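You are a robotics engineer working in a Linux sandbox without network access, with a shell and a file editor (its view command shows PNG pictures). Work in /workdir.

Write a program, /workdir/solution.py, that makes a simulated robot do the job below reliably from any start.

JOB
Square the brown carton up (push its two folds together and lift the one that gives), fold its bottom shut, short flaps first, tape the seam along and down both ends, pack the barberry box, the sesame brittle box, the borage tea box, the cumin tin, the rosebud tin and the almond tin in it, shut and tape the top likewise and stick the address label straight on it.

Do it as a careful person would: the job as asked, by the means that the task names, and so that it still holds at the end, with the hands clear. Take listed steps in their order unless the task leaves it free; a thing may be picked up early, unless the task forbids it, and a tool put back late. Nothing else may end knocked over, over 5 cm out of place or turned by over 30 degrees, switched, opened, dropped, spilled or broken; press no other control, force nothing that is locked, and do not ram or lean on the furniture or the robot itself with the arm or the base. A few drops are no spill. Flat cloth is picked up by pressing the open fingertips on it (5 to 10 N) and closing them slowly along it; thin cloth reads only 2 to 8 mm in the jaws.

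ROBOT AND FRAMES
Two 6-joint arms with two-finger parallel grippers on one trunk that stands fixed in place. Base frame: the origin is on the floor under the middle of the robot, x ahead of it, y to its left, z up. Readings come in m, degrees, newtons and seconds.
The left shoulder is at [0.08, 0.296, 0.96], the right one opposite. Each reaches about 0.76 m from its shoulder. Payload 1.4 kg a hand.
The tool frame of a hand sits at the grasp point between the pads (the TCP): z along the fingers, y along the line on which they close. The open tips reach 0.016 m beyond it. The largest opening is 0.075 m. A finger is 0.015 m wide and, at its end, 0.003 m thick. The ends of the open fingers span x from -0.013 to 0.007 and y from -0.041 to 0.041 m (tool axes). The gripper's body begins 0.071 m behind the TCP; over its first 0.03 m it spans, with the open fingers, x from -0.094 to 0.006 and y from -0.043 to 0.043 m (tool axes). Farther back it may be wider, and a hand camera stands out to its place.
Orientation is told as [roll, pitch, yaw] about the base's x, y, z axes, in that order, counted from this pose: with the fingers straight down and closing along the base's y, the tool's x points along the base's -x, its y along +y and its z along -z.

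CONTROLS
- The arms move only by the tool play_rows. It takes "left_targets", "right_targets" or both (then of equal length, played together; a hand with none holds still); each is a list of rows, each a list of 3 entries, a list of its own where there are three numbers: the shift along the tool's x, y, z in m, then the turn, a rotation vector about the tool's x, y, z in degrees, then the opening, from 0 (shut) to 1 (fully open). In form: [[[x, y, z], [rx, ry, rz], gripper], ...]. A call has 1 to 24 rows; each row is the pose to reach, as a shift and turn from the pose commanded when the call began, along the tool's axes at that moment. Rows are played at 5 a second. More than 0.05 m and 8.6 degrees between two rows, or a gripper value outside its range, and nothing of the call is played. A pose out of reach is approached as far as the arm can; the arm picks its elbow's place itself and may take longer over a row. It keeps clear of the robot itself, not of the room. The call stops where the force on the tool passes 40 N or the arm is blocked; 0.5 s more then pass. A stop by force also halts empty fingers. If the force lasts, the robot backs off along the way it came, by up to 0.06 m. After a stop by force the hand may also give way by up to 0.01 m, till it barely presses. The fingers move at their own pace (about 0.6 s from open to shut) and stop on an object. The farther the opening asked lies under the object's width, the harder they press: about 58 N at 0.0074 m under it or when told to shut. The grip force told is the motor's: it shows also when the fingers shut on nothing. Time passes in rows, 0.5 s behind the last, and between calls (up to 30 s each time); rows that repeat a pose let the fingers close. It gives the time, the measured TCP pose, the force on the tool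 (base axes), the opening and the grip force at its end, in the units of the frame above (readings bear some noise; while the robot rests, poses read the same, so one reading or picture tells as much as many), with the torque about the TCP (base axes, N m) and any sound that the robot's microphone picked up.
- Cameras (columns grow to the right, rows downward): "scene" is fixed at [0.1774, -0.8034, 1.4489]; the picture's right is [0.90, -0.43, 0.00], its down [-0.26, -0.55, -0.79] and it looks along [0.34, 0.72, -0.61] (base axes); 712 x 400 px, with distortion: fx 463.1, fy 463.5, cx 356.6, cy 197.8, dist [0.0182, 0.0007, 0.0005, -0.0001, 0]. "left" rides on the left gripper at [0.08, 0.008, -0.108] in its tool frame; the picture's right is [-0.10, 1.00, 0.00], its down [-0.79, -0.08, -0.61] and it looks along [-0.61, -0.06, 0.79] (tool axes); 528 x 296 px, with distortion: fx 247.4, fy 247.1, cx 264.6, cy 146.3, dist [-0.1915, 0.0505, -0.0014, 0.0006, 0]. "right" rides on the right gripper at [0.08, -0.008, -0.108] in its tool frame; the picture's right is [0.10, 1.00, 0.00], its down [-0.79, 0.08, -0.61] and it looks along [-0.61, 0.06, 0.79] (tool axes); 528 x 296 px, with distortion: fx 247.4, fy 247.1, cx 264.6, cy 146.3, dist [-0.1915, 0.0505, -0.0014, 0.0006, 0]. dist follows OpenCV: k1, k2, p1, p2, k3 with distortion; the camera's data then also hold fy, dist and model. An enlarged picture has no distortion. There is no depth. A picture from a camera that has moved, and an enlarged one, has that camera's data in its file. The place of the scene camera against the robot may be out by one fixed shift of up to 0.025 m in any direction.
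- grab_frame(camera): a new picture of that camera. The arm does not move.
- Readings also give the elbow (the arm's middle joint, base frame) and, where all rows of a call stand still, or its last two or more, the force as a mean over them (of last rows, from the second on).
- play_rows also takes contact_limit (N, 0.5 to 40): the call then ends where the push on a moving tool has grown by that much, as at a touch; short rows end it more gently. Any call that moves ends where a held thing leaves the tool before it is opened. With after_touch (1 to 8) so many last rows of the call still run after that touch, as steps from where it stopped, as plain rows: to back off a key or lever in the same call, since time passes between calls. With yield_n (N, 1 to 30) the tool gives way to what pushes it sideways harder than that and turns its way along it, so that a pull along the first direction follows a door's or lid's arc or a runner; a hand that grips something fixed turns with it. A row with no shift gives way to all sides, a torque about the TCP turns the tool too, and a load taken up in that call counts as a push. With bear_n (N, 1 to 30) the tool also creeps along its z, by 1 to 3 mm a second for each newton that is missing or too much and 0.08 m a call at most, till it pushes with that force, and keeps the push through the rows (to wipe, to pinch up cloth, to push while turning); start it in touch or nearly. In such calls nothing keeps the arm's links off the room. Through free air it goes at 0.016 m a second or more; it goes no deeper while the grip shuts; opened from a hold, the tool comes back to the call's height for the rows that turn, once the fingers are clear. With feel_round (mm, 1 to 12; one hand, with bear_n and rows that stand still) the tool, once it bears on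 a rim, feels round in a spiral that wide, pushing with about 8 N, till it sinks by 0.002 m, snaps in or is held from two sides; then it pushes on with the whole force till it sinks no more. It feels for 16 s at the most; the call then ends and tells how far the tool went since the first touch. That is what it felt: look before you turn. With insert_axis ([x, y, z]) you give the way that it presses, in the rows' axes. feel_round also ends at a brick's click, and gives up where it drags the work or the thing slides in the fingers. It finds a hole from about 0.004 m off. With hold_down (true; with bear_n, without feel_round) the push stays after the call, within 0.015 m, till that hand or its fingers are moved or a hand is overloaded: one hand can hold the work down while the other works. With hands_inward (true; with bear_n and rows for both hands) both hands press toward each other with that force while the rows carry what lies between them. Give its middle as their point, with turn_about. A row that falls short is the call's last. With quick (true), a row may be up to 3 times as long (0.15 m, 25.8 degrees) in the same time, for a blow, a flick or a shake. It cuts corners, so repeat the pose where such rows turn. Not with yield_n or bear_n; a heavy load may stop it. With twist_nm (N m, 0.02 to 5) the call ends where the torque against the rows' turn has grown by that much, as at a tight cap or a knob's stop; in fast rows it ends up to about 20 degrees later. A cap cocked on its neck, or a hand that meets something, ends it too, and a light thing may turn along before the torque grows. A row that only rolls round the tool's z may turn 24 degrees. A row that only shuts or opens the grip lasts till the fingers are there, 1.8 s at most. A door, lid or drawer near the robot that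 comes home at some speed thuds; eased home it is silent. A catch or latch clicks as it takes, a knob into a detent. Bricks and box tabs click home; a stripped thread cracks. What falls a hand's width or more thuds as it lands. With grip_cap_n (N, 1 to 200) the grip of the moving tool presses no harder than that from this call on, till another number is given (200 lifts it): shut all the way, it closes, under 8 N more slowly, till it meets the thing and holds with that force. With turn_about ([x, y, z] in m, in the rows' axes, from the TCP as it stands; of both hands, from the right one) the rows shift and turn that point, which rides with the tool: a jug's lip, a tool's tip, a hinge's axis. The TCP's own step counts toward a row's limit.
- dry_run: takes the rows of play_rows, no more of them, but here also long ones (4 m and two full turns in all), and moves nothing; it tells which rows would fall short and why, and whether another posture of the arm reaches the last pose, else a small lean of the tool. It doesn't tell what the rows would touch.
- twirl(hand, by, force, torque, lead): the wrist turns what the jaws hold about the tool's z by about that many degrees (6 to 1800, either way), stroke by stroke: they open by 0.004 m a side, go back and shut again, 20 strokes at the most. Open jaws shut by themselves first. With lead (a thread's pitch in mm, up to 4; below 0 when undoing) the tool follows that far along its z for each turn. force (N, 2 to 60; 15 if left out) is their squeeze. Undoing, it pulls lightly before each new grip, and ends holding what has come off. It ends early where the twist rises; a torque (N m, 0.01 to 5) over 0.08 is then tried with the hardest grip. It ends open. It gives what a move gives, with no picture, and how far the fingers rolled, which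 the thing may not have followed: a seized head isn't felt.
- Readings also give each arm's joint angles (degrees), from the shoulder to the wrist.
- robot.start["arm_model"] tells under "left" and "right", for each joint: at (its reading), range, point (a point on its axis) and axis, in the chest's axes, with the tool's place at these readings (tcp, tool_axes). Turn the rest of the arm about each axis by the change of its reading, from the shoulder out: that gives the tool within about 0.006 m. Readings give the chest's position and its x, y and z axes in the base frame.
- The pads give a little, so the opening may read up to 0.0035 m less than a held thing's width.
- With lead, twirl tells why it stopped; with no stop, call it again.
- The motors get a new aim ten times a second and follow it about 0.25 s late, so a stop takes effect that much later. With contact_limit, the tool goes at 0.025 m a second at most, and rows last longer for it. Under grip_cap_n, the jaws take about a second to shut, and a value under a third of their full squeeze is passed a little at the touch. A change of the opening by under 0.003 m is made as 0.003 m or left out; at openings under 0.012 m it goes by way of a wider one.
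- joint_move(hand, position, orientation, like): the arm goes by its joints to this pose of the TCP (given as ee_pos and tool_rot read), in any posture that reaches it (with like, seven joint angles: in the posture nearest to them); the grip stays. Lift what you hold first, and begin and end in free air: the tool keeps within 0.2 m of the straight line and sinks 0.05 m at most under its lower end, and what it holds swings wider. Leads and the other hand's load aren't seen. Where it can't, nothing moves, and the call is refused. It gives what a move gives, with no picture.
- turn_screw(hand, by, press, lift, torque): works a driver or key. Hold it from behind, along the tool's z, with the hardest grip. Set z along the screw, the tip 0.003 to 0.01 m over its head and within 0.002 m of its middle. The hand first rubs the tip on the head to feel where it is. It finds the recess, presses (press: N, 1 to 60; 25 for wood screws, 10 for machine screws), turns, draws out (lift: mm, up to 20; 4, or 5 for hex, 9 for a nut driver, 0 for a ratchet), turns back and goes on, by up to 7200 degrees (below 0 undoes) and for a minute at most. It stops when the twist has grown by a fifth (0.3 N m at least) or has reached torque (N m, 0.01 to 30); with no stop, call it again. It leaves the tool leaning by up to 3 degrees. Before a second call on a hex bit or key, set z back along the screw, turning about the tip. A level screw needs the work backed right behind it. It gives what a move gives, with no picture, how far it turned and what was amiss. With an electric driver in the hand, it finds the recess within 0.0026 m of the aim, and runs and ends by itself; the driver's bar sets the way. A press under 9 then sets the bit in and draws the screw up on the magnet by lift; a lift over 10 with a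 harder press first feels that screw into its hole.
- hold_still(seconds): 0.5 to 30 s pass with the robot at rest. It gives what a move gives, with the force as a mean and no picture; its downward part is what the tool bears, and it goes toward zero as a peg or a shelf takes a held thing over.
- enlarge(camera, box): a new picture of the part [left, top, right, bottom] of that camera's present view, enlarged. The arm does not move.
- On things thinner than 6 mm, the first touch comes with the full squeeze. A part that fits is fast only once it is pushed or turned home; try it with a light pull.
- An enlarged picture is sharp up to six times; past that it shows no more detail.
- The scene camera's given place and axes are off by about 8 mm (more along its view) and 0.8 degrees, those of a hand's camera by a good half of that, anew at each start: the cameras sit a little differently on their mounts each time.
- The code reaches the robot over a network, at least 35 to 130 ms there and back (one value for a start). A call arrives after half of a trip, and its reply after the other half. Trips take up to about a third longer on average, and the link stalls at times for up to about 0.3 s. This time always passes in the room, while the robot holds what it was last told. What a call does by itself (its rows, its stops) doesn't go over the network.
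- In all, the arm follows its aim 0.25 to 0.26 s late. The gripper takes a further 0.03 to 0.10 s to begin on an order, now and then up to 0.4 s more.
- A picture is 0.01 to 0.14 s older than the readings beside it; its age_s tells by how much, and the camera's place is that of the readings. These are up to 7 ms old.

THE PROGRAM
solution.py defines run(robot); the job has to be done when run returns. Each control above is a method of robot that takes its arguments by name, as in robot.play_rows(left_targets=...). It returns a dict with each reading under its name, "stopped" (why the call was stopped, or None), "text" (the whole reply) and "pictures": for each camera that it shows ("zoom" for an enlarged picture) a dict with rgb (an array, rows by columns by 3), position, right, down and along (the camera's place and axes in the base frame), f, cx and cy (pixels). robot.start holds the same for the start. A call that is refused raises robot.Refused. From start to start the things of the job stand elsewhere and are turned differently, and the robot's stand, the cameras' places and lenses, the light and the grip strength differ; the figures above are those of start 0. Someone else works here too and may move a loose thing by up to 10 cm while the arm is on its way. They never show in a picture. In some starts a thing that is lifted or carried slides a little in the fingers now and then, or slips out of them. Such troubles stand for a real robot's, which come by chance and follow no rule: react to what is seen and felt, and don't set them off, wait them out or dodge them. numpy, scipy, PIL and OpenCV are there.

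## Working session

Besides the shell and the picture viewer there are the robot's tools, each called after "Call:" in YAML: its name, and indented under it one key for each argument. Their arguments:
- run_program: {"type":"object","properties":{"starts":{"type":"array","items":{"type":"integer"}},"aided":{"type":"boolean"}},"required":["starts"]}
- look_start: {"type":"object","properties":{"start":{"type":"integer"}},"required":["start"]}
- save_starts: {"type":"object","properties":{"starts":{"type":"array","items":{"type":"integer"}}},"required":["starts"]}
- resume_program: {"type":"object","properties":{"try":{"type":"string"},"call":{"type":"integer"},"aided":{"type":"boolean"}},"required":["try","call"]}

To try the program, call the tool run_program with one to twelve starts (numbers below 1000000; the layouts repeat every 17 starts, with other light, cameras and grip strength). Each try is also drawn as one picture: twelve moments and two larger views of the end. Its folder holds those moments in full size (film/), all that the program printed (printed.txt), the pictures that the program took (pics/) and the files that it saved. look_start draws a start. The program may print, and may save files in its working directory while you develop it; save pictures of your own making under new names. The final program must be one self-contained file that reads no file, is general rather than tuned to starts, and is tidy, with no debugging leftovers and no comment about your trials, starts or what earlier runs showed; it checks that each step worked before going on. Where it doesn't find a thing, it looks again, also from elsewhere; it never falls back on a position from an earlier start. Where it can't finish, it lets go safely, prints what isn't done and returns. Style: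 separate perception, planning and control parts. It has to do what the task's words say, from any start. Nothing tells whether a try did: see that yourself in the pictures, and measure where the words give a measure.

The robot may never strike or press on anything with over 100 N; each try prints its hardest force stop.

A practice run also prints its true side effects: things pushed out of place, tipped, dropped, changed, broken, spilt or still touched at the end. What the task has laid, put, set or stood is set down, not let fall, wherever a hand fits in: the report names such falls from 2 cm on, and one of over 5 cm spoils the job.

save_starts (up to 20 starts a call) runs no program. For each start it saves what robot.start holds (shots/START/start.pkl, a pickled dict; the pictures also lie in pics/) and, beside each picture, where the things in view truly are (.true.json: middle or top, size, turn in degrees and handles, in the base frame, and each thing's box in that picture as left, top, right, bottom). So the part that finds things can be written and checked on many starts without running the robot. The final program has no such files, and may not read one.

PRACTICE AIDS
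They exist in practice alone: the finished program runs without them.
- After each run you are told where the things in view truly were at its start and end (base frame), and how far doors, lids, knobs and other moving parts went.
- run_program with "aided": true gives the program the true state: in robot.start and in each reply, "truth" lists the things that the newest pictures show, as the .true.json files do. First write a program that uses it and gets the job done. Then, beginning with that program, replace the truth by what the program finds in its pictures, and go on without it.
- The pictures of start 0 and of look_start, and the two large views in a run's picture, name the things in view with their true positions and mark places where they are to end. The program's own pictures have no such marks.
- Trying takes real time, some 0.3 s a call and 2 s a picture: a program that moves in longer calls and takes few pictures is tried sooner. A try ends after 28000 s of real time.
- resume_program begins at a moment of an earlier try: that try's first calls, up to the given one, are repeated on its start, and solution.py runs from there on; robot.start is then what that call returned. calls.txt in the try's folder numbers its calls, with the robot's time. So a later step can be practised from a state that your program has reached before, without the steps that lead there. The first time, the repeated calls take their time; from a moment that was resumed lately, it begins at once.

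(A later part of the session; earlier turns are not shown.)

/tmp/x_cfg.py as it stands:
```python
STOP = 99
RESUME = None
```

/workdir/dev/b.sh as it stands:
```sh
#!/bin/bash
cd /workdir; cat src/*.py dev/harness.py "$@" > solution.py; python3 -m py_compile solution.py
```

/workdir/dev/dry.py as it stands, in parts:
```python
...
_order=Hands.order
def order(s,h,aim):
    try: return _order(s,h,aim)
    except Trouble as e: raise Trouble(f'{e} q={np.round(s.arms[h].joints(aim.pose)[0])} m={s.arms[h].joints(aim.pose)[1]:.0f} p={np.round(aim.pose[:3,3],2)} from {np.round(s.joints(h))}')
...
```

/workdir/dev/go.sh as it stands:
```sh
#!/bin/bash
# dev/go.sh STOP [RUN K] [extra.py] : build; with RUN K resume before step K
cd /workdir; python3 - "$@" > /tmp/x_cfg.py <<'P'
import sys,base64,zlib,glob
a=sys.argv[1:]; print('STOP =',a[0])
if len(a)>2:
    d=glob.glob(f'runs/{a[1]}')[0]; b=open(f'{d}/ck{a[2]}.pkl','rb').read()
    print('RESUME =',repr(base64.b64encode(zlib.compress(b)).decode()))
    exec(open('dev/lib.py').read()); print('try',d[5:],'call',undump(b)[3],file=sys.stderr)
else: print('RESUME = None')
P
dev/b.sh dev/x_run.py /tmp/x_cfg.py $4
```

```bash
cd /workdir; cat src/i_work.py; cat dev/harness.py
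```

```text
class Flaps(Work):
    """The open end of the standing carton."""

    def look(self, shear=0.1, flaps=(0.1, 0.1, 0.1, 0.1)):
        eyes = self.eyes
        eyes.carton_standing(eyes.views_of_carton(), shear, flaps)

    def glance(self, shear=0.1, flaps=(0.1, 0.1, 0.1, 0.1)):
        """Fit the carton without moving the hands."""
        eyes = self.eyes
        views = [eyes.view(hand) for hand in HANDS] + [eyes.scene_at(self.world.carton.centre, 0.18)]
        eyes.carton_standing(views, shear, flaps, (0.01, 0.01, 4))

    def lead(self, x, y, degrees):
        """Lead the carton to a place by one of its flaps, taking hold anew as often as needed."""
        hands, world = self.hands, self.world
        for _ in range(5):
            if stands_at(world.carton, x, y, degrees):
                return
            steps = carton_way(world.carton, x, y, degrees, 12)

            def poses(pinch, count):
                hand, side, end, pitch = pinch
                way = [flap_pinch(c, side, end, 0, pitch) for c in steps[:count]]
                return self.way_in(hand, way[0], 0.06) + way[1:]

            def progress(pinch):
                eases = (self.ease({pinch[0]: [p]}, 0.04, "carton") > 0.3 for p in poses(pinch, 13))
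                return (sum(1 for _ in itertools.takewhile(bool, eases)) - 3) / 12

            pinch = best_of(carrying_pinches(), progress, "leading the carton")
            hand, count = pinch[0], 1 + round(progress(pinch) * 12)
            way = poses(pinch, count)
            log('lead', pinch, count)  #D
            hands.park(OTHER[hand])
            hands.arrive(0.04, **{hand: way[:3]})
            hands.take_hold("flap", FLAP_READING, 40, hand)
            self.drag(hand, steps[:count], way[2:], 1.2)
            hands.set_grip(**{hand: 0.03})
            hands.move(**{hand: self.way_in(hand, way[-1], 0.06)[1::-1]})
            self.look(3 * (not world.carton.foot) + 0.1, (3, 3, 3, 3))
        raise Trouble("the carton does not come into place")

    def drag(self, hand, steps, poses, lift):
        """Take the carton through its steps with the hand that pinches a flap; it ends where that hand got to."""
        hands = self.hands
        try:
            hands.move(0.012, **{hand: [Aim(p, Z * lift) for p in poses] + poses[-1:]})
            hands.settle(hand, within=0.003)
        finally:
            self.world.carton = steps[np.argmin([gap(hands.pose(hand), p) @ vec(1, 0.001) for p in poses])]

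    def pinches(self, carton):
        return {hand: flap_pinch(carton, hand, -1) for hand in HANDS}

    def hold_square(self):
        """Take both short flaps, bring the carton to its place, and pull it square."""
        hands, world = self.hands, self.world
        if self.ease({hand: self.way_in(hand, p) for hand, p in self.pinches(world.carton).items()}, 0.045, "carton") < 0.3:
            self.lead(*SHORT_SPOT)
        hands.arrive(0.045, **{hand: self.way_in(hand, p) for hand, p in self.pinches(world.carton).items()})
        hands.take_hold("flap", FLAP_READING, 25, *HANDS)
        steps = carton_way(world.carton, *SHORT_SPOT, 8, 90)
        hands.move(0.012, **{hand: [Aim(self.pinches(c)[hand], Z * 1.5) for c in steps] + [self.pinches(steps[-1])[hand]] for hand in HANDS})
        world.carton, pull = steps[-1], 0.0
        for _ in range(5):
            self.glance(4 * (not world.carton.foot) + 0.1)
            log('shear', world.carton.shear, world.carton.centre, heading(world.carton.u))  #D
            if abs(world.carton.shear - 90) < 1:
                return
            pull += (90 - world.carton.shear) * 0.0018
            hands.move(0.005, **{hand: shifted(p, SIDE[hand] * steps[-1].v * pull) for hand, p in self.pinches(steps[-1]).items()})
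        raise Trouble("the carton does not come square")

    def fold_short(self, hand):
        """With the other hand holding the carton, fold a short flap in, well beyond flat."""
        hands, carton, other = self.hands, self.world.carton, OTHER[hand]
        anchor, begun, width, offset = hands.aims[other].pose, carton.flaps[hand], 0.041, np.zeros(3)

        def fold(angles, width, share=1.0):
            aims = [short_fold(carton, hand, a, width, share * np.interp(a, (0, 14, 90), (0, 4.5, 7))) for a in angles]
            hands.move(0.008, {hand: width / FULL_OPENING},
                       **{hand: [Aim(shifted(aim.pose, offset), aim.force, aim.point) for aim in aims],
                          other: [Aim(anchor, -vec(*aim.force[:2], 4)) for aim in aims]})
            log('fold', hand, angles[-1], mm(hands.lag(hand)), mm(hands.lag(other)))  #D
            if np.linalg.norm(hands.lag(hand)) > 0.032:
                raise Trouble(f"the {hand} short flap is caught")

        if hands.holds(hand, FLAP_READING):
            offset = carton.v * ((tips_of(hands.aims[hand].pose) - tips_of(flap_pinch(carton, hand, -1))) @ carton.v)
            fold((6, 12), 0)
            fold((18,), 0.019)
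            begun = 18
        else:
            hands.arrive(width, **{hand: self.way_in(hand, short_fold(carton, hand, begun - 8, width, 0).pose)})
        fold([angle for angle in (12, 30, 45, 60, 75) if angle > begun], width)
        width *= not carton.foot
        fold((80, 90, 105), width)
        fold((120, 126 if carton.foot else 135), width)
        fold((110, 90, 70, 50, 35), width, 0)
        hands.move(**{hand: self.way_in(hand, hands.aims[hand].pose)[0], other: anchor})
        self.world.carton = carton.but(**{hand: 75})

    def shut(self):
        """Fold the flaps that are still to be folded, short ones first; the left hand is left holding them down."""
        world = self.world
        self.look_at_flaps()
        undone = {side for side, angle in world.carton.flaps.items() if angle < (58 if side in HANDS else 22)}
        if "left" in undone:
            self.hold_square()
            self.fold_short("left")
        if "back" in undone:
            square = world.carton
            self.pinch_long("back")
            if "right" in undone:
                world.carton = square
                self.twist_long("back", -5, 1)
                self.fold_short("right")
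            self.lead_by_long("back")
            self.start_long("back")
            self.crease_long("back")
        if "front" in undone:
            self.eyes.view_from("right", world.carton.centre, 0.36)
            self.pinch_long("front")
            self.crease_long("front")
        if world.carton.flaps["front"] < 80:
            self.press_longs()
        else:
            self.span_longs()

    def look_at_flaps(self):
        """Flaps that were let go have sprung back, unless tape holds them."""
        eyes, world, fits = self.eyes, self.world, []
        views, known = eyes.views_of_carton(), world.carton
        sprung = known.but(**{side: min(angle, 80 if side in HANDS else 42) for side, angle in known.flaps.items()})
        for guess in [sprung] + [known] * bool(known.flaps["front"] > 80):
            world.carton = guess
            with contextlib.suppress(Trouble):
                fits.append((eyes.carton_standing(views, 3 if guess.foot else 12, (8, 8, 8, 8)).count, world.carton))
        if not fits:
            world.carton = known
            raise Trouble("the carton is not as it should be")
        world.carton = max(fits, key=lambda fit: fit[0])[1]

    def lead_by_long(self, side):
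        hands, world = self.hands, self.world
        hands.park("right")
        steps = carton_way(world.carton.but(**{side: 0}), *LONG_SPOT, 10)
        self.drag("left", steps, [long_pinch(c, side) for c in steps], 0.8)
        self.eyes.view_from("right", world.carton.centre, 0.36)
        self.glance(3 * (not world.carton.foot) + 0.1)

    def pinch_long(self, side):
        def way():
            return [long_pinch(self.world.carton, side, self.world.carton.flaps[side], clear) for clear in (0.045, 0.015, 0)]

        self.hands.travel("left", way()[0], 0.035)
        self.glance(flaps=(3, 3, 4, 4))
        self.hands.arrive(0.035, left=way())
        self.hands.take_hold("flap", FLAP_READING, 200, "left")

    def twist_long(self, side, angle, down=5):
        carton = self.world.carton
        self.hands.move(0.008, left=[Aim(long_pinch(carton, side, a), -Z * down) for a in between(carton.flaps[side], angle, 4)])
        self.world.carton = carton.but(**{side: angle})

    def crease_long(self, side):
        """Twist the pinched flap as far as the arm allows, and let it go where it springs back to."""
        hands, carton = self.hands, self.world.carton
        angle = best_of(range(76, 52, -3), lambda a: self.ease({"left": [long_pinch(carton, side, a)]}, 0, "carton"), "creasing a flap", 0.5)
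        self.twist_long(side, angle)
        hands.wait(3)
        self.twist_long(side, angle * 0.56, 1)
        hands.set_grip(left=0.026)
        hands.move(0.012, left=long_pinch(carton, side, angle * 0.56, 0.045))
        self.world.carton = carton.but(left=85, right=85, **{side: angle * 0.52})
        log('creased', side, angle)  #D

    def start_long(self, side):
        """Twist the pinched long flap over the short ones, while the right hand keeps these down."""
        hands, span = self.hands, short_span(self.world.carton)
        hands.travel("right", backed(span, 0.1), FULL_OPENING)
        hands.move(right=backed(span, 0.04))
        hands.settle("right")
        hands.move(0.008, right=Aim(span, -Z * 2))
        self.twist_long(side, 41)
        hands.move(right=backed(span, 0.1))

    def span_longs(self):
        span = long_span(self.world.carton)
        self.hands.arrive(SPAN, left=[shifted(span, Z * 0.05), shifted(span, Z * 0.008)])
        self.hands.move(0.008, left=Aim(span, -Z * 20))
        self.world.carton = self.world.carton.but(left=90, right=90, front=90, back=90)

    def press_longs(self):
        """Push both long flaps flat, the hands' sideways forces cancelling; the left hand is left holding both."""
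        hands = self.hands
        hands.travel("left", shifted(long_pushers(self.world.carton, 25)["left"].pose, Z * 0.06), SPAN)
        self.glance(flaps=(0.1, 0.1, 6, 6))
        carton = self.world.carton
        start = long_pushers(carton, min(carton.flaps.values()) - 10)
        hands.arrive(None, left=[shifted(start["left"].pose, Z * 0.05), start["left"].pose])
        hands.arrive(0, right=[shifted(start["right"].pose, Z * 0.02 - carton.v * 0.03), start["right"].pose])
        for angle, force in ((36, 0), (46, 3), (57, 6.5), (70, 8.5), (80, 9), (90, 10)):
            hands.move(0.006, **long_pushers(carton, angle, force))
        hands.move(0.006, left=Aim(long_span(carton), -Z * 13), right=hands.aims["right"])
        hands.move(0.008, left=Aim(long_span(carton), -Z * 20), right=hands.aims["right"].pose)
        hands.move(right=backed(hands.aims["right"].pose, 0.1))
        log('spanned', mm(hands.lag('left')))  #D
        self.world.carton = carton.but(left=90, right=90, front=90, back=90)
        if np.linalg.norm(hands.lag("left")) > 0.015:
            raise Trouble("the long flaps do not go down")
        self.eyes.view_from("right", carton.centre, 0.36)
        self.glance()


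class Gun(Work):
    """The tape gun."""

    OPENING = 0.06

    def grip_ease(self, place, grip):
        return self.ease({"right": self.way_in("right", place @ grip)}, self.OPENING, GUN, "carton", enough=0.012)

    def take(self, grips, *later):
        """Take the gun by the grip that also suits its later places."""
        def plan():
            places = (self.world.places[GUN], *later)
            grip = best_of(grips, lambda grip: min(self.grip_ease(place, grip) for place in places), "taking the tape gun", 0.7)
            return "right", grip, grip

        self.eyes.seek(GUN, "right")
        self.pick(GUN, plan, HANDLE_READING, self.OPENING, 200, GUN_WEIGHT)

    def crosswise_place(self):
        """A place, clear of the work, where the gun can be taken both ways round."""
        world, room = self.world, Goods.work_room()
        others, shape = Obstacles(world.solids(GUN)[1:]), balls_of(SHAPES[GUN])[::3]
        options = []
        for x, y, skew in itertools.product(np.arange(0.24, 0.6, 0.02), np.arange(-0.66, -0.16, 0.02), (75, 90, 105, -75, -90, -105)):
            axes = turn(Z, heading(vec(x, y, 0) - ARM_BASE["right"]) + skew)
            place = pose(vec(x, y, TABLE + GUN_HEIGHT) - axes @ vec(-0.2, 0.034, 0), axes)
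            footing = world.room_on_table(apply(place, [(0, 0, 0), (-0.17, 0, 0), (-0.17, 0.09, 0), (-0.1, 0.1, 0)]))
            if footing > 0:
                balls = put(place, shape)
                options.append((min(footing + 0.01, others.distance(balls), balls_apart(balls, room) + 0.01, 0.04) - abs(abs(skew) - 90) * 1e-4, place))
        options = sorted((option for option in options if option[0] > 0.008), key=lambda option: -option[0])
        grips = TAPING_GRIP, best_of(CARRYING_GRIPS, lambda grip: self.grip_ease(world.places[GUN], grip), "taking the tape gun", 0.7)
        return best_of(options, lambda o: min(o[0] / 0.03, *[self.grip_ease(o[1], grip) for grip in grips]), "the tape gun", 0.9)[1]

    def lay_crosswise(self):
        if self.grip_ease(self.world.places[GUN], TAPING_GRIP) < 0.3:
            self.carry(self.crosswise_place())

    def carry(self, place):
        self.take(CARRYING_GRIPS, place)
        self.put("right", place)

    def put_back(self):
        for _ in range(3):
            self.eyes.seek(GUN, "right")
            place, home = self.world.places[GUN], self.world.gun_home
            if math.dist(middle_of(GUN, place), middle_of(GUN, home)) < 0.02 and gap(place, home)[1] < 12:
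                return
            self.carry(home)
        raise Trouble("the tape gun does not lie where it lay")

    def roll(self, row, left=None):
        """Bring the roller to a row of the track, making up for how far it lagged across its push."""
        hands, carton = self.hands, self.world.carton
        gun, force = gun_at(carton, *row[:3]), carton.u * row[3] - Z * row[4]
        normal = unit(force) if force.any() else force
        self.drift -= normal * (self.drift @ normal)
        gun = shifted(gun, self.drift)
        aims = {"right": Aim(gun @ inverse(hands.held["right"].place), force, gun[:3, 3]), **({"left": left(force)} if left else {})}
        hands.move(0.007, **aims)
        lag = hands.lag("right") - self.drift
        self.drift = np.clip(self.drift + 0.4 * (lag - normal * (lag @ normal)), -0.015, 0.015)
        log('roll', mm(row[:2]), np.round(row[2:]), mm([lag @ carton.u, lag @ carton.v, lag[2]]), *hands.sounds[-1:])  #D
        hands.sounds.append('')  #D

    def run_along(self, rows, left=None):
        """Roll through a stretch of the track; whether tape came off the roll."""
        self.eyes.follow_gun()
        for row in rows:
            self.roll(row, left)
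        return self.hands.heard("rip")

    def mount_lid(self, left):
        """Roll over the near edge until the lid bears the roller; gives the stretch that follows."""
        for ahead in (0, 0.007, 0.014):
            up, over, first = tape_track(ahead)[:3]
            self.run_along(up[-3:] * bool(ahead) + over, left)
            if self.hands.lag("right")[2] < 0.015:
                return first
        raise Trouble("the roller does not get on to the lid")

    def cut(self):
        """Tip the gun back until its blade parts the tape; gives the lean that this took."""
        for lean in range(46, 15, -6):
            self.roll(cutting(lean))
            if self.hands.heard("snap"):
                break
        return lean

    def tape(self):
        """With the left hand on the long flaps, run the tape up one end, along the seam and down the other end."""
        hands, carton = self.hands, self.world.carton
        up, _, _, second, round_, down = tape_track()
        span, anchor, self.drift = hands.aims["left"].pose, lid_anchor(carton), np.zeros(3)

        def spanning(force):
            return Aim(span, -vec(*force[:2] * 0.7, 21 + force[2] * 0.6))

        def anchoring(force):
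            return Aim(anchor, -vec(*force[:2] * 0.7, 14))

        self.take([TAPING_GRIP])
        hands.travel("right", gun_at(carton, -SEAM_END - 0.025, -0.02, 0) @ TAPING_GRIP)
        self.run_along([(-SEAM_END - 0.012, -TAB, 0, 0, 0)] * 2)
        stuck = self.run_along(up, spanning)
        if not self.run_along(self.mount_lid(spanning), spanning):
            raise Trouble("the tape does not stick")
        hands.move(0.01, left=[span, shifted(span, Z * 0.04)])
        hands.move(grips={"left": 0}, left=[shifted(span, Z * 0.05 + carton.v * 0.08), shifted(anchor, Z * 0.04 + carton.v * 0.02), anchor])
        self.run_along(second, anchoring)
        self.run_along(round_, anchoring)
        stuck &= self.run_along(down, anchoring)
        lean = self.cut()
        self.roll((SEAM_END + 0.025, -TAB, lean, 0, 0), lambda force: anchor)
        hands.move(left=shifted(anchor, Z * 0.05), right=gun_at(carton, SEAM_END + 0.03, 0.04, lean) @ TAPING_GRIP)
        hands.park("left")
        self.eyes.follow_gun()
        self.set_back("right")
        if not stuck:
            raise Trouble("the tape does not stick on an end wall")


class Shut(Work):
    """The carton with its upper end taped."""

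    def look(self):
        Flaps(self.hands, self.eyes).look()

    def close(self):
        Flaps(self.hands, self.eyes).shut()
        Gun(self.hands, self.eyes).tape()
        views = self.eyes.views_of_carton()
        self.eyes.carton_standing(views)
        if not self.eyes.seam_taped(views):
            raise Trouble("the tape does not cover the seam")

    def clamp(self, rows, force, lift):
        """Take the carton between the fingertips, lead them through rows of (point, heading, pitch), and let go."""
        hands = self.hands

        def aims(row, spare=0.0, force=0.0, lift=0.0):
            return {hand: Aim(p, -SIDE[hand] * level(row[1]) * force + Z * lift) for hand, p in wall_pushers(*row, spare).items()}

        hands.arrive(0, **{hand: [aims(rows[0], spare)[hand].pose for spare in (0.035, 0.008)] for hand in HANDS})
        hands.move(0.008, **aims(rows[0], 0, force))
        hands.move(0.011, **{hand: [aims(row, 0, force, lift)[hand] for row in rows[1:]] for hand in HANDS})
        log('clamp', [mm(hands.lag(h)) for h in HANDS])  #D
        hands.move(0.008, **aims(rows[-1], 0, force, -1))
        hands.move(0.01, **aims(rows[-1], 0.03))

    def turn_over(self):
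        """Tip the carton on to its far end, and from there on to its taped bottom."""
        for _ in range(6):
            self.look_turned()
            if self.world.carton.foot:
                return
            self.tip()
        raise Trouble("the carton does not tip over")

    def look_turned(self):
        """Upside down and upright, the carton has the same outline; the tape tells them apart."""
        world, eyes = self.world, self.eyes
        views, known = eyes.views_of_carton(), world.carton
        on_end, inverted = functools.partial(Carton.on_end, shear=known.shear), functools.partial(Carton.standing, shear=known.shear, flaps=(90,) * 4)
        last = (inverted, (*known.centre[:2], heading(known.u))) if known.up[2] > 0.5 else (on_end, (*known.centre[:2], heading(known.up)))
        eyes.carton_among(views, *[(*guess, CARTON_DOUBT) for guess in (last, (inverted, (*TIPPING_SPOT, 180)), (on_end, (*TIPPING_SPOT, 0)))])
        if world.carton.up[2] > 0.5 and not eyes.seam_taped(views):
            world.carton = Carton.standing(*world.carton.centre[:2], heading(world.carton.u), 180 - known.shear, foot=90)
            eyes.carton_standing(views, 3, (5, 5, 5, 5))

    def tip(self):
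        """Held a little behind its centre of mass, the carton swings a quarter turn away as it is lifted."""
        carton = self.world.carton
        if carton.up[2] > 0.5:
            start, across, lever = carton.centre + carton.u * 0.02, heading(carton.u) - 90, (0.134, 0.12)
        else:
            start, across, lever = carton.centre - carton.up * 0.026, heading(carton.up) + 90, (0.078, 0.114)

        def ease(rows):
            poses = [wall_pushers(*rows[0], spare) for spare in (0.035, 0)]
            return self.ease({hand: [p[hand] for p in poses] for hand in HANDS}, 0, "carton", enough=0.01)

        ways = [quarter_turn(start, across, lever, (pitch, -18)) for pitch in range(55, 20, -5)]
        self.clamp(best_of(ways, ease, "tipping the carton", 0.05), 7, 1)
        self.world.carton = Carton.on_end(*TIPPING_SPOT, 0, carton.shear)

    def push_aside(self):
        for _ in range(3):
            steps = carton_way(self.world.carton, *LABEL_SPOT, 6)
            self.clamp([(c.centre + Z * 0.01, heading(c.u) - 90, 20) for c in steps], 7.5, 1.5)
            self.world.carton = steps[-1]
            self.look()
            if stands_at(self.world.carton, *LABEL_SPOT, skew=12):
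                return
        raise Trouble("the carton does not come into place")


class Label(Work):
    """The address label."""

    OPENING, peeled, laid = 0.034, False, False

    def stick(self):
        carton = self.world.carton
        place = lying(*(carton.lid() + carton.v * 0.026)[:2], wrap(heading(carton.u), 180), carton.lid()[2] + 0.001)
        if not self.peeled:
            self.peel()
        if not self.laid:
            self.lay_on(place)
        self.rub_down(self.seen_at(place))
        self.hands.park(*HANDS)
        place = self.seen_at(place)
        if abs(wrap(heading(place[:3, 0]) - heading(carton.u), 180)) > 8:
            print("The label is not straight.")

    def peel(self):
        hands = self.hands

        def way(dip):
            grip, away = self.world.places[LABEL] @ label_grip(dip), self.world.places[LABEL][:3, 0]
            return [shifted(grip, Z * 0.01 - away * 0.045), shifted(grip, -away * 0.025), grip]

        self.eyes.seek(LABEL, "right")
        dip = best_of(range(22, 60, 6), lambda dip: self.ease({"right": way(dip)}, self.OPENING, LABEL, "carton", enough=0.01), "the label", 0.7)
        hands.arrive(self.OPENING, right=way(dip))
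        hands.set_grip(200, right=0)
        lifted = shifted(way(dip)[-1], Z * 0.07 - self.world.places[LABEL][:3, 0] * 0.05)
        hands.move(0.008, right=lifted)
        hands.move(right=shifted(lifted, Z * 0.06))
        if self.eyes.sees_label_on_feeder():
            raise Trouble("the label is still on its feeder")
        self.peeled = True

    def lay_on(self, place):
        """Lower the label far end first. It sticks to the lower finger too, so the left hand holds it as the right one leaves."""
        hands, press, leave = self.hands, label_press(place, 0.03), label_lowered(place, 0.003, 30)
        hands.travel("right", label_lowered(place, 0.1))
        hands.settle("right")
        hands.move(0.008, right=[label_lowered(place, height) for height in (0.06, 0.045, 0.03, 0.015, 0)])
        hands.arrive(0.03, left=[shifted(press, Z * 0.05), shifted(press, Z * 0.008)])
        hands.move(0.008, left=Aim(press, -Z * 12))
        snap('laid', place[:3, 3], 0.1, HANDS)  #D
        hands.move(right=leave)
        hands.set_grip(right=0.009)
        self.laid = True
        hands.move(0.005, right=shifted(leave, -place[:3, 0] * 0.07))
        hands.move(right=shifted(leave, Z * 0.04 - place[:3, 0] * 0.09))
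        hands.move(left=[press, shifted(press, Z * 0.05)])

    def seen_at(self, place):
        views = [self.eyes.view_from("right", place[:3, 3], 0.3, 70), self.eyes.scene_at(place[:3, 3], 0.1)]
        fit = Fit(lambda values: [SHAPES[LABEL][0].moved(shift_and_turn(place, values))], np.zeros(3), (0.02, 0.02, 10), views)
        log('label', mm(fit.values[:2]), fit.values[2], fit.count, fit.share)  #D
        keep('label', views, [SHAPES[LABEL][0].moved(shift_and_turn(place, fit.values))], place)  #D
        if not fit.good(0.4):
            raise Trouble("the label is not on the carton")
        return shift_and_turn(place, fit.values)

    def rub_down(self, place):
        hands = self.hands
        hands.park("right")
        hands.travel("left", shifted(label_press(place, 0.03), Z * 0.05), 0.03)
        for along, across in ((0.033, 0.018), (0.033, -0.018), (0, 0), (-0.033, -0.018), (-0.033, 0.018)):
            press = label_press(place, along, across)
            hands.move(left=[shifted(press, Z * 0.025), press])
            hands.move(0.008, left=Aim(press, -Z * 10))
            hands.move(left=[press, shifted(press, Z * 0.025)])


# ---- development harness
import pickle, builtins, base64, zlib, traceback, time
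np.set_printoptions(precision=4, suppress=True, linewidth=170, legacy='1.25')
_log = open('log.txt', 'w')
TRUTH = {}; _calls = open('moves.txt', 'w')
class Proxy:
    def __init__(s, robot): s._r = robot; s.Refused = robot.Refused; s.start = robot.start; s.calls = 0; s.clock = robot.start.get('clock', 0); s.note(s.start)
    def note(s, r):
        for t in r.pop('truth', []): TRUTH[t['name']] = t
        s.clock = r.get('clock', s.clock); s.calls += r is not s.start; return r
    def __getattr__(s, n):
        def call(**k):
            r = s.note(getattr(s._r, n)(**k))
            if 'left_grip_width' in r and n not in ('grab_frame', 'enlarge'):
                f = [x for x in traceback.extract_stack() if x.name not in ('play', 'move', 'set_grip', 'settle', 'call', 'take_hold', 'arrive')][-1]
                builtins.print(s.calls, f'{s.clock:.0f}', f.name, *[f"{h[0].upper()}{len(k.get(h + '_targets', []))} z{r[h + '_ee_pos'][2]:.3f} w{r[h + '_grip_width'] * 1e3:.1f} g{r[h + '_grip_force']:.0f}" for h in HANDS if h + '_targets' in k], r.get('stopped') or '', *[l for l in r.get('text', '').splitlines() if l.startswith('heard')], file=_calls, flush=True)
            return r
        return call
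    def __reduce__(s): return (int, ())
ROBOT = None
def log(*a): builtins.print(f'[{ROBOT.calls}]', *[np.round(x, 3) if isinstance(x, (float, np.ndarray)) else x for x in a], file=_log, flush=True)
def mm(v): return '(' + ' '.join(f'{x:.0f}' if abs(x) > 9.9 else f'{x:.1f}' for x in np.ravel(v) * 1000) + ')'
def dump(x, name):
    import io
    class P(pickle.Pickler):
        def persistent_id(s, o): return o.__name__ if isinstance(o, type) and globals().get(o.__name__) is o and o.__module__ == __name__ else None
    b = io.BytesIO(); P(b).dump(x); open(name, 'wb').write(b.getvalue())
def undump(data):
    import io
    class U(pickle.Unpickler):
        def persistent_load(s, n): return globals()[n]
    return U(io.BytesIO(data)).load()
def tname(n): return {GUN:'red tape gun','carton':'brown carton'}.get(n,n)
def errs(W,T,names=None):
    out=[]
    for n in names or (*GOODS,GUN,LABEL,'carton'):
        t=T.get(tname(n))
        if n=='carton':
            if W.carton is None: out.append('carton MISSING'); continue
            p=W.carton.wall('front')[0]; y=heading(W.carton.u)-180
        elif n not in W.places: out.append(n[:4]+' MISSING'); continue
        else: P=W.places[n]; p=apply(P,(-.1425,.0515,0)) if n==GUN else P[:3,3]; y=heading(P[:3,0])-90*(n==LABEL)
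        if t: out.append(f"{n[:4]} {(p-t['centre'])[0]*1e3:.0f},{(p-t['centre'])[1]*1e3:.0f}"+('' if 'tin' in n else f",{wrap(y-t['yaw'],180):.1f}d"))
    return ' | '.join(out)
def slim(E):
    v=E.overview; v.rgb=v.rgb[:0].reshape(0,v.rgb.shape[1],3); v.open=None; v.classes=0
def overlay(v,solids,box=None,size=330,found=True):
    im=v.rgb.copy(); px=v.project(corners_of(solids)); c=(px.min(0)+px.max(0))/2; h=max(20,(px.max(0)-px.min(0)).max()*.6); k=size/(2*h)
    im=cv2.warpAffine(im,np.array([[k,0,size/2-k*c[0]],[0,k,size/2-k*c[1]]]),(size,size),flags=cv2.INTER_CUBIC)
    f=lambda p:tuple(np.clip((p-c)*k+size/2,-9999,9999).round().astype(int).tolist())
    rows=outline(v,solids,5); C=corners_of(solids)
    for r in rows:
        p=v.project(C[int(r[0])]+(C[int(r[1])]-C[int(r[0])])*r[2])[0]; cv2.circle(im,f(p),1,(0,255,0) if r[6] else (0,255,255),-1)
        if r[6] and found: cv2.line(im,f(p),f(p+r[3:5]*(r[5]-p@r[3:5])),(255,0,255),1)
    return im
def sheet(ims,n=4,name='view/a.png'):
    ims=list(ims); ims+=[ims[0]*0]*(-len(ims)%n); cv2.imwrite(name,np.vstack([np.hstack(ims[i:i+n]) for i in range(0,len(ims),n)])[:,:,::-1])
def snap(*a, **k): pass
```

```bash
cd /workdir; sed -i 's/^def order(s,h,aim):/def order(s,h,aim,*m):/; s/try: return _order(s,h,aim)/try: return _order(s,h,aim,*m)/' dev/dry.py
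cat > dev/final.sh <<'E'
#!/bin/bash
# builds the final solution.py (no harness, no #D lines)
cd /workdir; cat src/*.py | grep -v '#D$' > solution.py; python3 -m py_compile solution.py && wc solution.py
E
chmod +x dev/final.sh
(timeout 550 python3 dev/dry.py 1 17 4 > /tmp/dry4.txt 2>&1 &) ; timeout 550 python3 dev/dry.py 1 17 8; sleep 5; cat /tmp/dry4.txt; python3 -c "import pyflakes" ; grep -n '#D' src/*.py | grep -v "log('" 
```

```text
8 94s calls 516   4: close:349>tape:327 arms 9   4 took 32   12: close:349>tape:327 arms 9   12 took 26
src/i_work.py:282:        hands.sounds.append('')  #D
src/i_work.py:460:        snap('laid', place[:3, 3], 0.1, HANDS)  #D
src/i_work.py:472:        keep('label', views, [SHAPES[LABEL][0].moved(shift_and_turn(place, fit.values))], place)  #D
src/j_job.py:46:            report(trouble)  #DTraceback (most recent call last):
  File "<string>", line 1, in <module>
    import pyflakes
ModuleNotFoundError: No module named 'pyflakes'
```

```bash
cd /workdir; cat src/g_eyes.py; sed -n 1,30p src/a_geom.py
```

```text
# ======================================================================================
# Looking: taking pictures, and the first survey
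# ======================================================================================

# Postures high over the table that show all of it, and move every joint widely.
TOUR = {
    "left": [(32, -34, 157, 21, -50, 94), (23, 10, 151, -77, -53, 81), (-24, -42, 128, 59, 50, 93), (-25, -6, 128, 31, 58, 101),
             (-47, 0, 125, 27, 56, 97), (-46, 22, 108, 68, 71, 44), (-51, 9, 117, 23, 26, 12), (-55, 54, 47, 76, 39, -96),
             (-54, 22, 100, 55, 24, -102), (-34, -51, 124, 67, -9, -101), (-41, -49, 134, 64, 18, -84), (6, -2, 162, -28, -73, -101),
             (12, 33, 99, 67, -67, -59), (33, 35, 74, 60, -30, 32), (44, 22, 95, 53, -32, 56), (43, -4, 103, 67, -27, 43)],
    "right": [(-39, 22, 85, 77, 27, -34), (-41, 30, 83, 70, 52, -44), (-5, 37, 99, 28, 70, 89), (36, 16, 74, 67, 12, 108),
              (43, 4, 124, -24, -16, 105), (42, -42, 120, 76, -3, 72), (30, -31, 152, 10, 3, -41), (53, -5, 154, 11, -72, -83),
              (21, 15, 111, 51, -60, -78), (49, 33, 103, 57, -73, -66), (43, 10, 87, 77, -42, -70), (7, 30, 86, 51, 38, -83),
              (-38, 2, 151, -41, 72, -107), (-28, 25, 139, -69, 64, -76), (-6, -17, 136, 20, 8, 6), (-13, -47, 120, 74, 42, 58)],
}


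CARTON_DOUBT = 0.03, 0.03, 10
CARTON_SEARCH = [(0, 0, 0)] + [(*level(a)[:2] * (0.1 if a % 90 else 0.04), 0) for a in (0, 180, 90, 270, 45, 135, 225, 315)] + [
    (0, y, degrees) for degrees in (28, -28, 56, -56) for y in (0, 0.05, -0.05)]


def arm_parts(arm, q, width):
    """The corners of the convex parts of an arm."""
    points, tool = arm_frames(arm.hand, q)
    ball = np.vstack([np.eye(3), -np.eye(3), UNIT_BLOCK / math.sqrt(3)]) * 1.1
    wrist = arm_balls(Arm(arm.hand), q, 0)[-LINK_BALLS - len(WRIST_BALLS):-LINK_BALLS]
    camera = apply(tool, [(-0.01, 0, -0.12), (0.092, 0, -0.115)])
    parts = [apply(tool, part) for part in hand_parts(width)]
    parts += [np.vstack([points[k] + ball * 0.045, points[k + 1] + ball * 0.045]) for k in (0, 1)]
    parts += [np.vstack([row[:3] + ball * row[3] for row in wrist] + [apply(tool, (-0.044, 0, -0.09)) + ball * 0.03]),
              np.vstack([camera[0] + ball * 0.008, camera[1] + ball * 0.008]), camera[1] + ball * 0.025]
    return [apply(arm.stand, part) for part in parts]


class Eyes:
    def __init__(self, hands):
        self.hands, self.calibration, self.white, self.overview = hands, Calibration(), {}, None

    def view(self, camera, box=None):
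        robot, hands = self.hands.robot, self.hands
        reply = robot.grab_frame(camera=camera) if box is None else robot.enlarge(camera=camera, box=box)
        view = View(camera, reply["pictures"][camera if box is None else "zoom"])
        view.robot = {hand: (hands.angles[hand] + hands.slack(hand), hands.width(hand)) for hand in HANDS}
        if camera in HANDS:
            view.joints, view.mount = view.robot[camera][0], inverse(hands.read_pose(camera)) @ view.told
        elif box is None:
            self.overview = view
        return self.finish(view)

    def finish(self, view):
        """Set a view's place, screens and colours by what is known now."""
        view.place = self.calibration.place(view)
        parts = []
        for hand, (q, width) in view.robot.items():
            arm = self.calibration.arms[hand]
            parts += arm_parts(arm, q + arm.offsets, width)[:3 if hand == view.camera else None]
        view.screen(parts)
        if view.classes is None and view.camera in self.white:
            view.develop(self.white[view.camera])
        return view

    def scene_at(self, point, radius):
        """The scene camera's view of what lies round a point, enlarged."""
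        whole = self.overview
        whole.place = self.calibration.place(whole)
        middle, half = whole.project(point)[0], radius * whole.focal[0] / max(0.1, whole.local(point)[0, 2])
        half = np.minimum(whole.size * max(half / whole.size[1], 1 / 12), (whole.size - 1) / 2)
        middle = np.clip(middle, half, whole.size - 1 - half)
        return self.view("scene", [int(v) for v in (*(middle - half), *(middle + half))])

    def tour(self):
        views = [self.view("scene")] + [self.scene_at(vec(0.45, y, TABLE), 0.2) for y in (-0.35, 0, 0.35)]
        for hand in HANDS:
            for posture in TOUR[hand]:
                self.hands.travel(hand, vec(*posture), 0)
                views.append(self.view(hand))
            self.hands.park(hand)
        return views

    def adopt(self, calibration, views):
        self.calibration = calibration
        self.hands.arms = calibration.arms
        for view in views:
            self.finish(view)

    def survey(self, views):
        """Calibrate on the tour's views and fill the world with what they show."""
        world, matches = self.hands.world, Matches(views)
        self.adopt(self.calibration.by_features(views, matches), views)
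        self.white = {camera: table_colour([v for v in views if v.camera == camera]) for camera in HANDS + ("scene",)}
        close = [view for view in map(self.finish, views) if view.camera in HANDS]
        for reaches in ((10, 6), (5, 4, 3), ()):
            world.outline = find_table(close)
            self.find_all(close)
            shapes = [(solids_of(name, place), place[:3, 3]) for name, place in world.places.items()]
            shapes += [(world.carton.solids(), world.carton.centre)] if world.carton else []
            for reach in reaches:
                self.adopt(self.calibration.by_outlines(views, matches, shapes, reach), views)
        world.fixed = [slab((world.outline[:, 0].min() - 0.01, -1, 0), (1.2, 1, TABLE))]
        world.fixed += find_tall_things(matches.points(self.calibration.places(views)), world.outline)

    def find_all(self, views):
        """Look for every thing that is not known yet, and fit the others anew."""
        world = self.hands.world
        world.carton = find_flat_carton(views, self.free_cells("carton"))
        for name in (GUN, LABEL, *GOODS):
            place = find_thing(name, views, self.free_cells(name), world.solids(name, "carton")[2:], 0.22)
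            if place is not None:
                world.places[name] = place

    # Looking again as the work goes on

    def view_from(self, hand, point, range_=0.33, dip=55, swing=0):
        """Take a hand to where it sees a point, and look."""
        bearing = heading(point - ARM_BASE[hand]) + swing
        self.hands.travel(hand, viewpoint(self.hands.space(hand), point, range_, bearing, dip))
        return self.view(hand)

    def spot(self, name, views):
        """Fit a loose thing where it was, or seek it anywhere in the views; whether it was found."""
        world = self.hands.world
        others = world.solids(name)[1:]
        if name in world.places:
            place, fit = fit_thing(name, world.places[name], views, (0.01, 0.01, 8), others, reaches=(0.012, 0.008, 0.005))
            if fit.good(0.7):
                world.places[name] = place
                return True
        place = find_thing(name, views, self.free_cells(name), others, 0.55)
        if place is not None:
            world.places[name] = place
        return place is not None

    def follow_gun(self):
        """Fit the gun anew in the right hand, where it may have slid."""
        held, tool = self.hands.held["right"], self.hands.pose("right")

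        def slid(values):
            return shifted(turned_about(held.place, Z * 0.008, Y, values[3]), values[:3])

        fit = Fit(lambda values: [solid.moved(tool @ slid(values)) for solid in GUN_IN_HAND], np.zeros(4), (0.008, 0.001, 0.008, 3),
                  [self.view("right")], (0.016, 0.008, 0.004, 0.003))
        if fit.good(0.6, 40):
            held.shift_to(slid(fit.values))
        log('gun in hand', mm((TAPING_GRIP @ held.place)[:3, 3]), turn_vector(TAPING_GRIP @ held.place)[1], fit.count, fit.share)  #D

    def sees_inside(self, name):
        """Whether the left hand's camera shows a good in the carton."""
        carton = self.hands.world.carton
        floor = [carton.centre + carton.u * a + carton.v * b for a in np.linspace(-0.1, 0.1, 21) for b in np.linspace(-0.065, 0.065, 14)]
        count = self.view("left").shows(np.array(floor) - Z * 0.01, GOODS[name].colour)[1].sum()
        log('inside', name, count)  #D
        return count >= (4 if GOODS[name].round else 10)

    def sees_label_on_feeder(self):
        points = apply(self.hands.world.places[LABEL], [(x, y, 0) for x in (0.01, 0.025, 0.04) for y in (-0.02, 0, 0.02)])
        return self.view("right").shows(points, "white")[1].sum() > 4

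    def seam_taped(self, views):
        """Whether the seam shows the tape's deeper colour, wherever it is in view."""
        carton = self.hands.world.carton
        points = np.array([[carton.lid() + carton.u * a + carton.v * b for b in (-0.011, 0.011, -0.05, 0.05)] for a in np.linspace(-0.1, 0.1, 11)])
        deeper = []
        for view in views:
            colours = np.log(sample(cv2.blur(view.rgb, (3, 3)), view.project(points.reshape(-1, 3)).reshape(-1, 4, 2)) + 4.0)
            depth, seen = colours[..., 0] - colours[..., 2], view.shows(points.reshape(-1, 3))[0].reshape(-1, 4)
            deeper.append(np.where(seen.all(1), depth[:, :2].max(1) - depth[:, 2:].min(1), -1))
        log('seam', np.round(deeper, 1).tolist())  #D
        deepest = np.max(deeper, axis=0)
        return np.sum(deepest > 0.25) >= max(7, np.sum(deepest > -1))

    def free_cells(self, name):
        """The cells of the table where a thing may be, which leaves out things of like colour."""
        world = self.hands.world
        area = cells_in(world.outline, -0.02)
        if name in GOODS and GUN in world.places:
            for solid in solids_of(GUN, world.places[GUN])[1:3]:
                area &= ~cells_near(solid.place[:3, 3], solid.half.max() + 0.005)
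        if name in GOODS and LABEL in world.places:
            area &= ~cells_near(apply(world.places[LABEL], X * 0.026), 0.08)
        return area

    def seek(self, name, hand):
        """Look for a thing from more and more places."""
        views = []
        last = self.hands.world.places.get(name, pose((0.42, 0.3 * SIDE[hand], TABLE)))
        middle = vec(*middle_of(name, last)[:2], TABLE)
        for who, point, range_, swing in ((hand, middle, 0.3, 0), (hand, middle, 0.36, 40), (hand, middle, 0.36, -40),
                                          (hand, vec(0.45, 0.1 * SIDE[hand], TABLE), 0.4, 0),
                                          (hand, vec(0.45, 0.45 * SIDE[hand], TABLE), 0.4, 0)):
            views.append(self.view_from(who, point, range_, 65, swing))
            if self.spot(name, views):
                return
        raise Trouble(f"the {name} is not to be seen")

    def fit_carton(self, shape, guess, spread, views):
        """Fit the carton as shape(*values) gives it, from the guess or from places round it."""
        world = self.hands.world
        others = world.solids("carton")[1:]
        best = None
        for step in CARTON_SEARCH:
            start = np.array(guess, float)
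            start[:3] += step
            fit = Fit(lambda values: shape(*values).solids(), start, spread, views, (0.04, 0.025, 0.015, 0.008, 0.005), others)
            best = fit if best is None or fit.count > best.count else best
            if best.good(0.7):
                break
        if not best.good(0.5):
            raise Trouble("the carton is not as it should be")
        world.carton = shape(*best.values)
        return best

    def views_of_carton(self):
        """A view from each hand in turn, and one from the scene camera with both hands away."""
        views, centre = [], self.hands.world.carton.centre
        self.hands.park("right")
        for hand in HANDS:
            views.append(self.view_from(hand, centre, 0.4, 48))
            self.hands.park(hand)
        return views + [self.scene_at(centre, 0.19)]

    def carton_among(self, views, *guesses):
        """Take the best fitting of some ways that the carton may be, each given as (shape, values, spread)."""
        world, fits = self.hands.world, []
        for guess in guesses:
            with contextlib.suppress(Trouble):
                fit = self.fit_carton(*guess, views)
                fits.append((fit.count, world.carton))
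                if fit.good(0.85):
                    return
        if not fits:
            raise Trouble("the carton is not as it should be")
        world.carton = max(fits, key=lambda fit: fit[0])[1]

    def carton_standing(self, views, shear=0.1, flaps=(0.1, 0.1, 0.1, 0.1), spread=CARTON_DOUBT):
        """shear and flaps tell by how many degrees these may differ from what is known."""
        carton = self.hands.world.carton
        guess = (*carton.centre[:2], heading(carton.u), carton.shear, *carton.flaps.values())
        return self.fit_carton(lambda x, y, degrees, angle, *angles: Carton.standing(x, y, degrees, angle, angles, carton.foot),
                               guess, (*spread, shear, *flaps), views)
import contextlib
import functools
import itertools
import math
import re

import cv2
import numpy as np
from scipy import ndimage
from scipy.spatial import distance
from scipy.spatial.transform import Rotation

# ======================================================================================
# Geometry
# ======================================================================================

X, Y, Z = np.eye(3)
FINGERS_DOWN = np.diag([-1.0, 1.0, -1.0])
HANDS = ("left", "right")
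SIDE = {"left": 1, "right": -1}
OTHER = {"left": "right", "right": "left"}


def vec(*values):
    return np.array(values, float)


def cross(a, b):
    return vec(a[1] * b[2] - a[2] * b[1], a[2] * b[0] - a[0] * b[2], a[0] * b[1] - a[1] * b[0])
```

```bash
cd /workdir; cat /tmp/dry4.txt; grep -n "LABEL" src/b_things.py src/c_see.py src/e_moves.py; grep -n "def tape_track" -A32 src/e_moves.py; grep -n "def find_thing" -A40 src/c_see.py
```

```text
4 100s calls 500   3 took 18   4: close:349>tape:327 arms 9   4 took 32   5: tip:402>clamp:364 rreach 1; tip:402>clamp:366 rreach 1; tip:402>clamp:367 rreach 0   12: close:349>tape:327 arms 9   12 took 28
src/b_things.py:52:GUN, LABEL = "tape gun", "address label"
src/b_things.py:55:LABEL_HEIGHT = 0.075
src/b_things.py:56:FEEDER = slab((-0.033, -0.06, -LABEL_HEIGHT), (0.086, 0.06, -0.003))
src/b_things.py:66:SHAPES[LABEL] = [slab((-0.057, -0.038, -0.0005), (0.057, 0.038, 0.0005), "white"), FEEDER]
src/c_see.py:301:    white = votes(views, TABLE + LABEL_HEIGHT, "white")
src/c_see.py:308:    return [lying(*middle, wrap(degrees, 180), TABLE + LABEL_HEIGHT)]
src/c_see.py:313:    guesses = guess_gun(views, area) if name == GUN else guess_label(views, area) if name == LABEL else guess_good(name, views, area)
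src/e_moves.py:89:SHORT_SPOT, LONG_SPOT, PACKING_SPOT, LABEL_SPOT = (0.43, 0.0, 95), (0.46, 0.0, 150), (0.42, 0.08, 57), (0.455, 0.06, 213)
234:def tape_track(ahead=0.0):
235-    """The stretches of the tape, each as rows of (along, height, lean, push along, push down)."""
236-    end, low, lid = SEAM_END, -TAB, 0.03 - SEAM_END + ahead
237-    up = [(-end, z, 0, 5.5, 0) for z in (low, *between(low, -0.008, 4))]
238-    over = [(-end, 0.002, 0, 3, 0), (-end + 0.003, 0.012, 0, 1, 0), (-end + 0.013, 0.017, 0, 0, 0),
239-            (lid - 0.006, 0.015, 0, 0, 1), (lid - 0.002, 0.013, 0, 0, 3), (lid, ROLLER, 0, 0, 9)]
240-    first = [(along, ROLLER, 0, 0, 9) for along in between(lid, 0, 6)]
241-    second = [(along, ROLLER, min(54, along * 600), 0, 8) for along in between(0, end - 0.026, 7)]
242-    round_ = [(end - 0.016, 0.014, 54, 0, 1), (end - 0.002, 0.014, 54, 0, 0), (end + 0.005, -0.002, 54, 0, 0),
243-              (end + 0.005, -0.017, 54, 0, 0), (end, -0.019, 54, -2, 0)]
244-    down = [(end, z, 52, -5.5, 0) for z in (-0.02, *between(-0.02, low - 0.003, 3))]
245-    return up, over, first, second, round_, down
246-
247-
248-def cutting(lean):
249-    """The row in which the gun, tipped back, brings its blade to the end wall."""
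250-    return SEAM_END - ROLLER + max(ROLLER, 0.0256 * cosd(lean) - 0.012 * sind(lean)), -TAB - 0.003, lean, -5.5, 0
251-
252-
253-# The label
254-
255-def label_grip(dip):
256-    """A tool pose in the label's frame, round its free end."""
257-    return at_tips(vec(-0.037, 0, 0), tool_axes(X * cosd(dip) - Z * sind(dip), Y))
258-
259-
260-def label_lowered(place, height, dip=25):
261-    """The grip as the hanging label is lowered to its place, far end first."""
262-    slack = 0.094 - math.sqrt(0.094 ** 2 - min(height, 0.055) ** 2)
263-    return shifted(place @ label_grip(dip), Z * (height + 0.003) + place[:3, 0] * slack)
264-
265-
266-def label_press(place, along, across=0.0):
311:def find_thing(name, views, area, others, share):
312-    """The place of a loose thing of which at least that share of the outline is seen, or None."""
313-    guesses = guess_gun(views, area) if name == GUN else guess_label(views, area) if name == LABEL else guess_good(name, views, area)
314-    fits = [fit_thing(name, guess, nearest_views(views, middle_of(name, guess)), others=others) for guess in guesses]
315-    place, fit = max(fits, key=lambda pair: pair[1].count, default=(None, None))
316-    return place if fit and fit.good(share) else None
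317-
318-
319-def fit_on_side(x, y, degrees, shear, views, spread=(0.02, 0.02, 8, 0.5), others=()):
320-    return Fit(lambda values: Carton.on_side(*values).solids(), (x, y, degrees, shear), spread, views, others=others)
321-
322-
323-def find_flat_carton(views, area):
324-    cells = patch((votes(views, TABLE + 0.008, "brown") > 0.5) & area)
325-    if cells is None:
326-        return None
327-    middle, degrees = rectangle(cells)
328-    degrees = 90 + wrap(degrees - 90, 180)
329-    front = middle + level(degrees)[:2] * Carton.WIDTH / 2
330-    fit = fit_on_side(*front, degrees, 2, nearest_views(views, np.r_[middle, TABLE]))
331-    return Carton.on_side(*fit.values) if fit.good(0.3) else None
332-
333-
334-# ======================================================================================
335-# Perception: calibration of arms and cameras from features that several views share
336-# ======================================================================================
337-
338-SCENE_SPREAD = vec(0.015, 0.015, 0.02, 0.8, 0.8, 0.8)
339-
340-
341-def features(view):
342-    detector = cv2.SIFT_create(900, 3, 0.015, 10, 1.4, True)
343-    points, descriptors = detector.detectAndCompute(cv2.cvtColor(view.rgb, cv2.COLOR_RGB2GRAY), view.open)
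344-    if len(points) < 5:
345-        return None
346-    small = np.array([p.size < 8 for p in points])
347-    descriptors = np.sqrt(descriptors / descriptors.sum(1, keepdims=True))
348-    return view.directions(np.array([p.pt for p in points]))[small], descriptors[small]
349-
350-
351-class Matches:
```

```bash
cd /workdir; rm -rf dev/src_ctx13; cp -r src dev/src_ctx13; dev/go.sh 99; wc solution.py; du -sh runs; df -h . | tail -1
```

```text
  2951  16956 145304 solution.py
6.8G	runs
/dev/vda        252G  8.5G   73G  11% /
```

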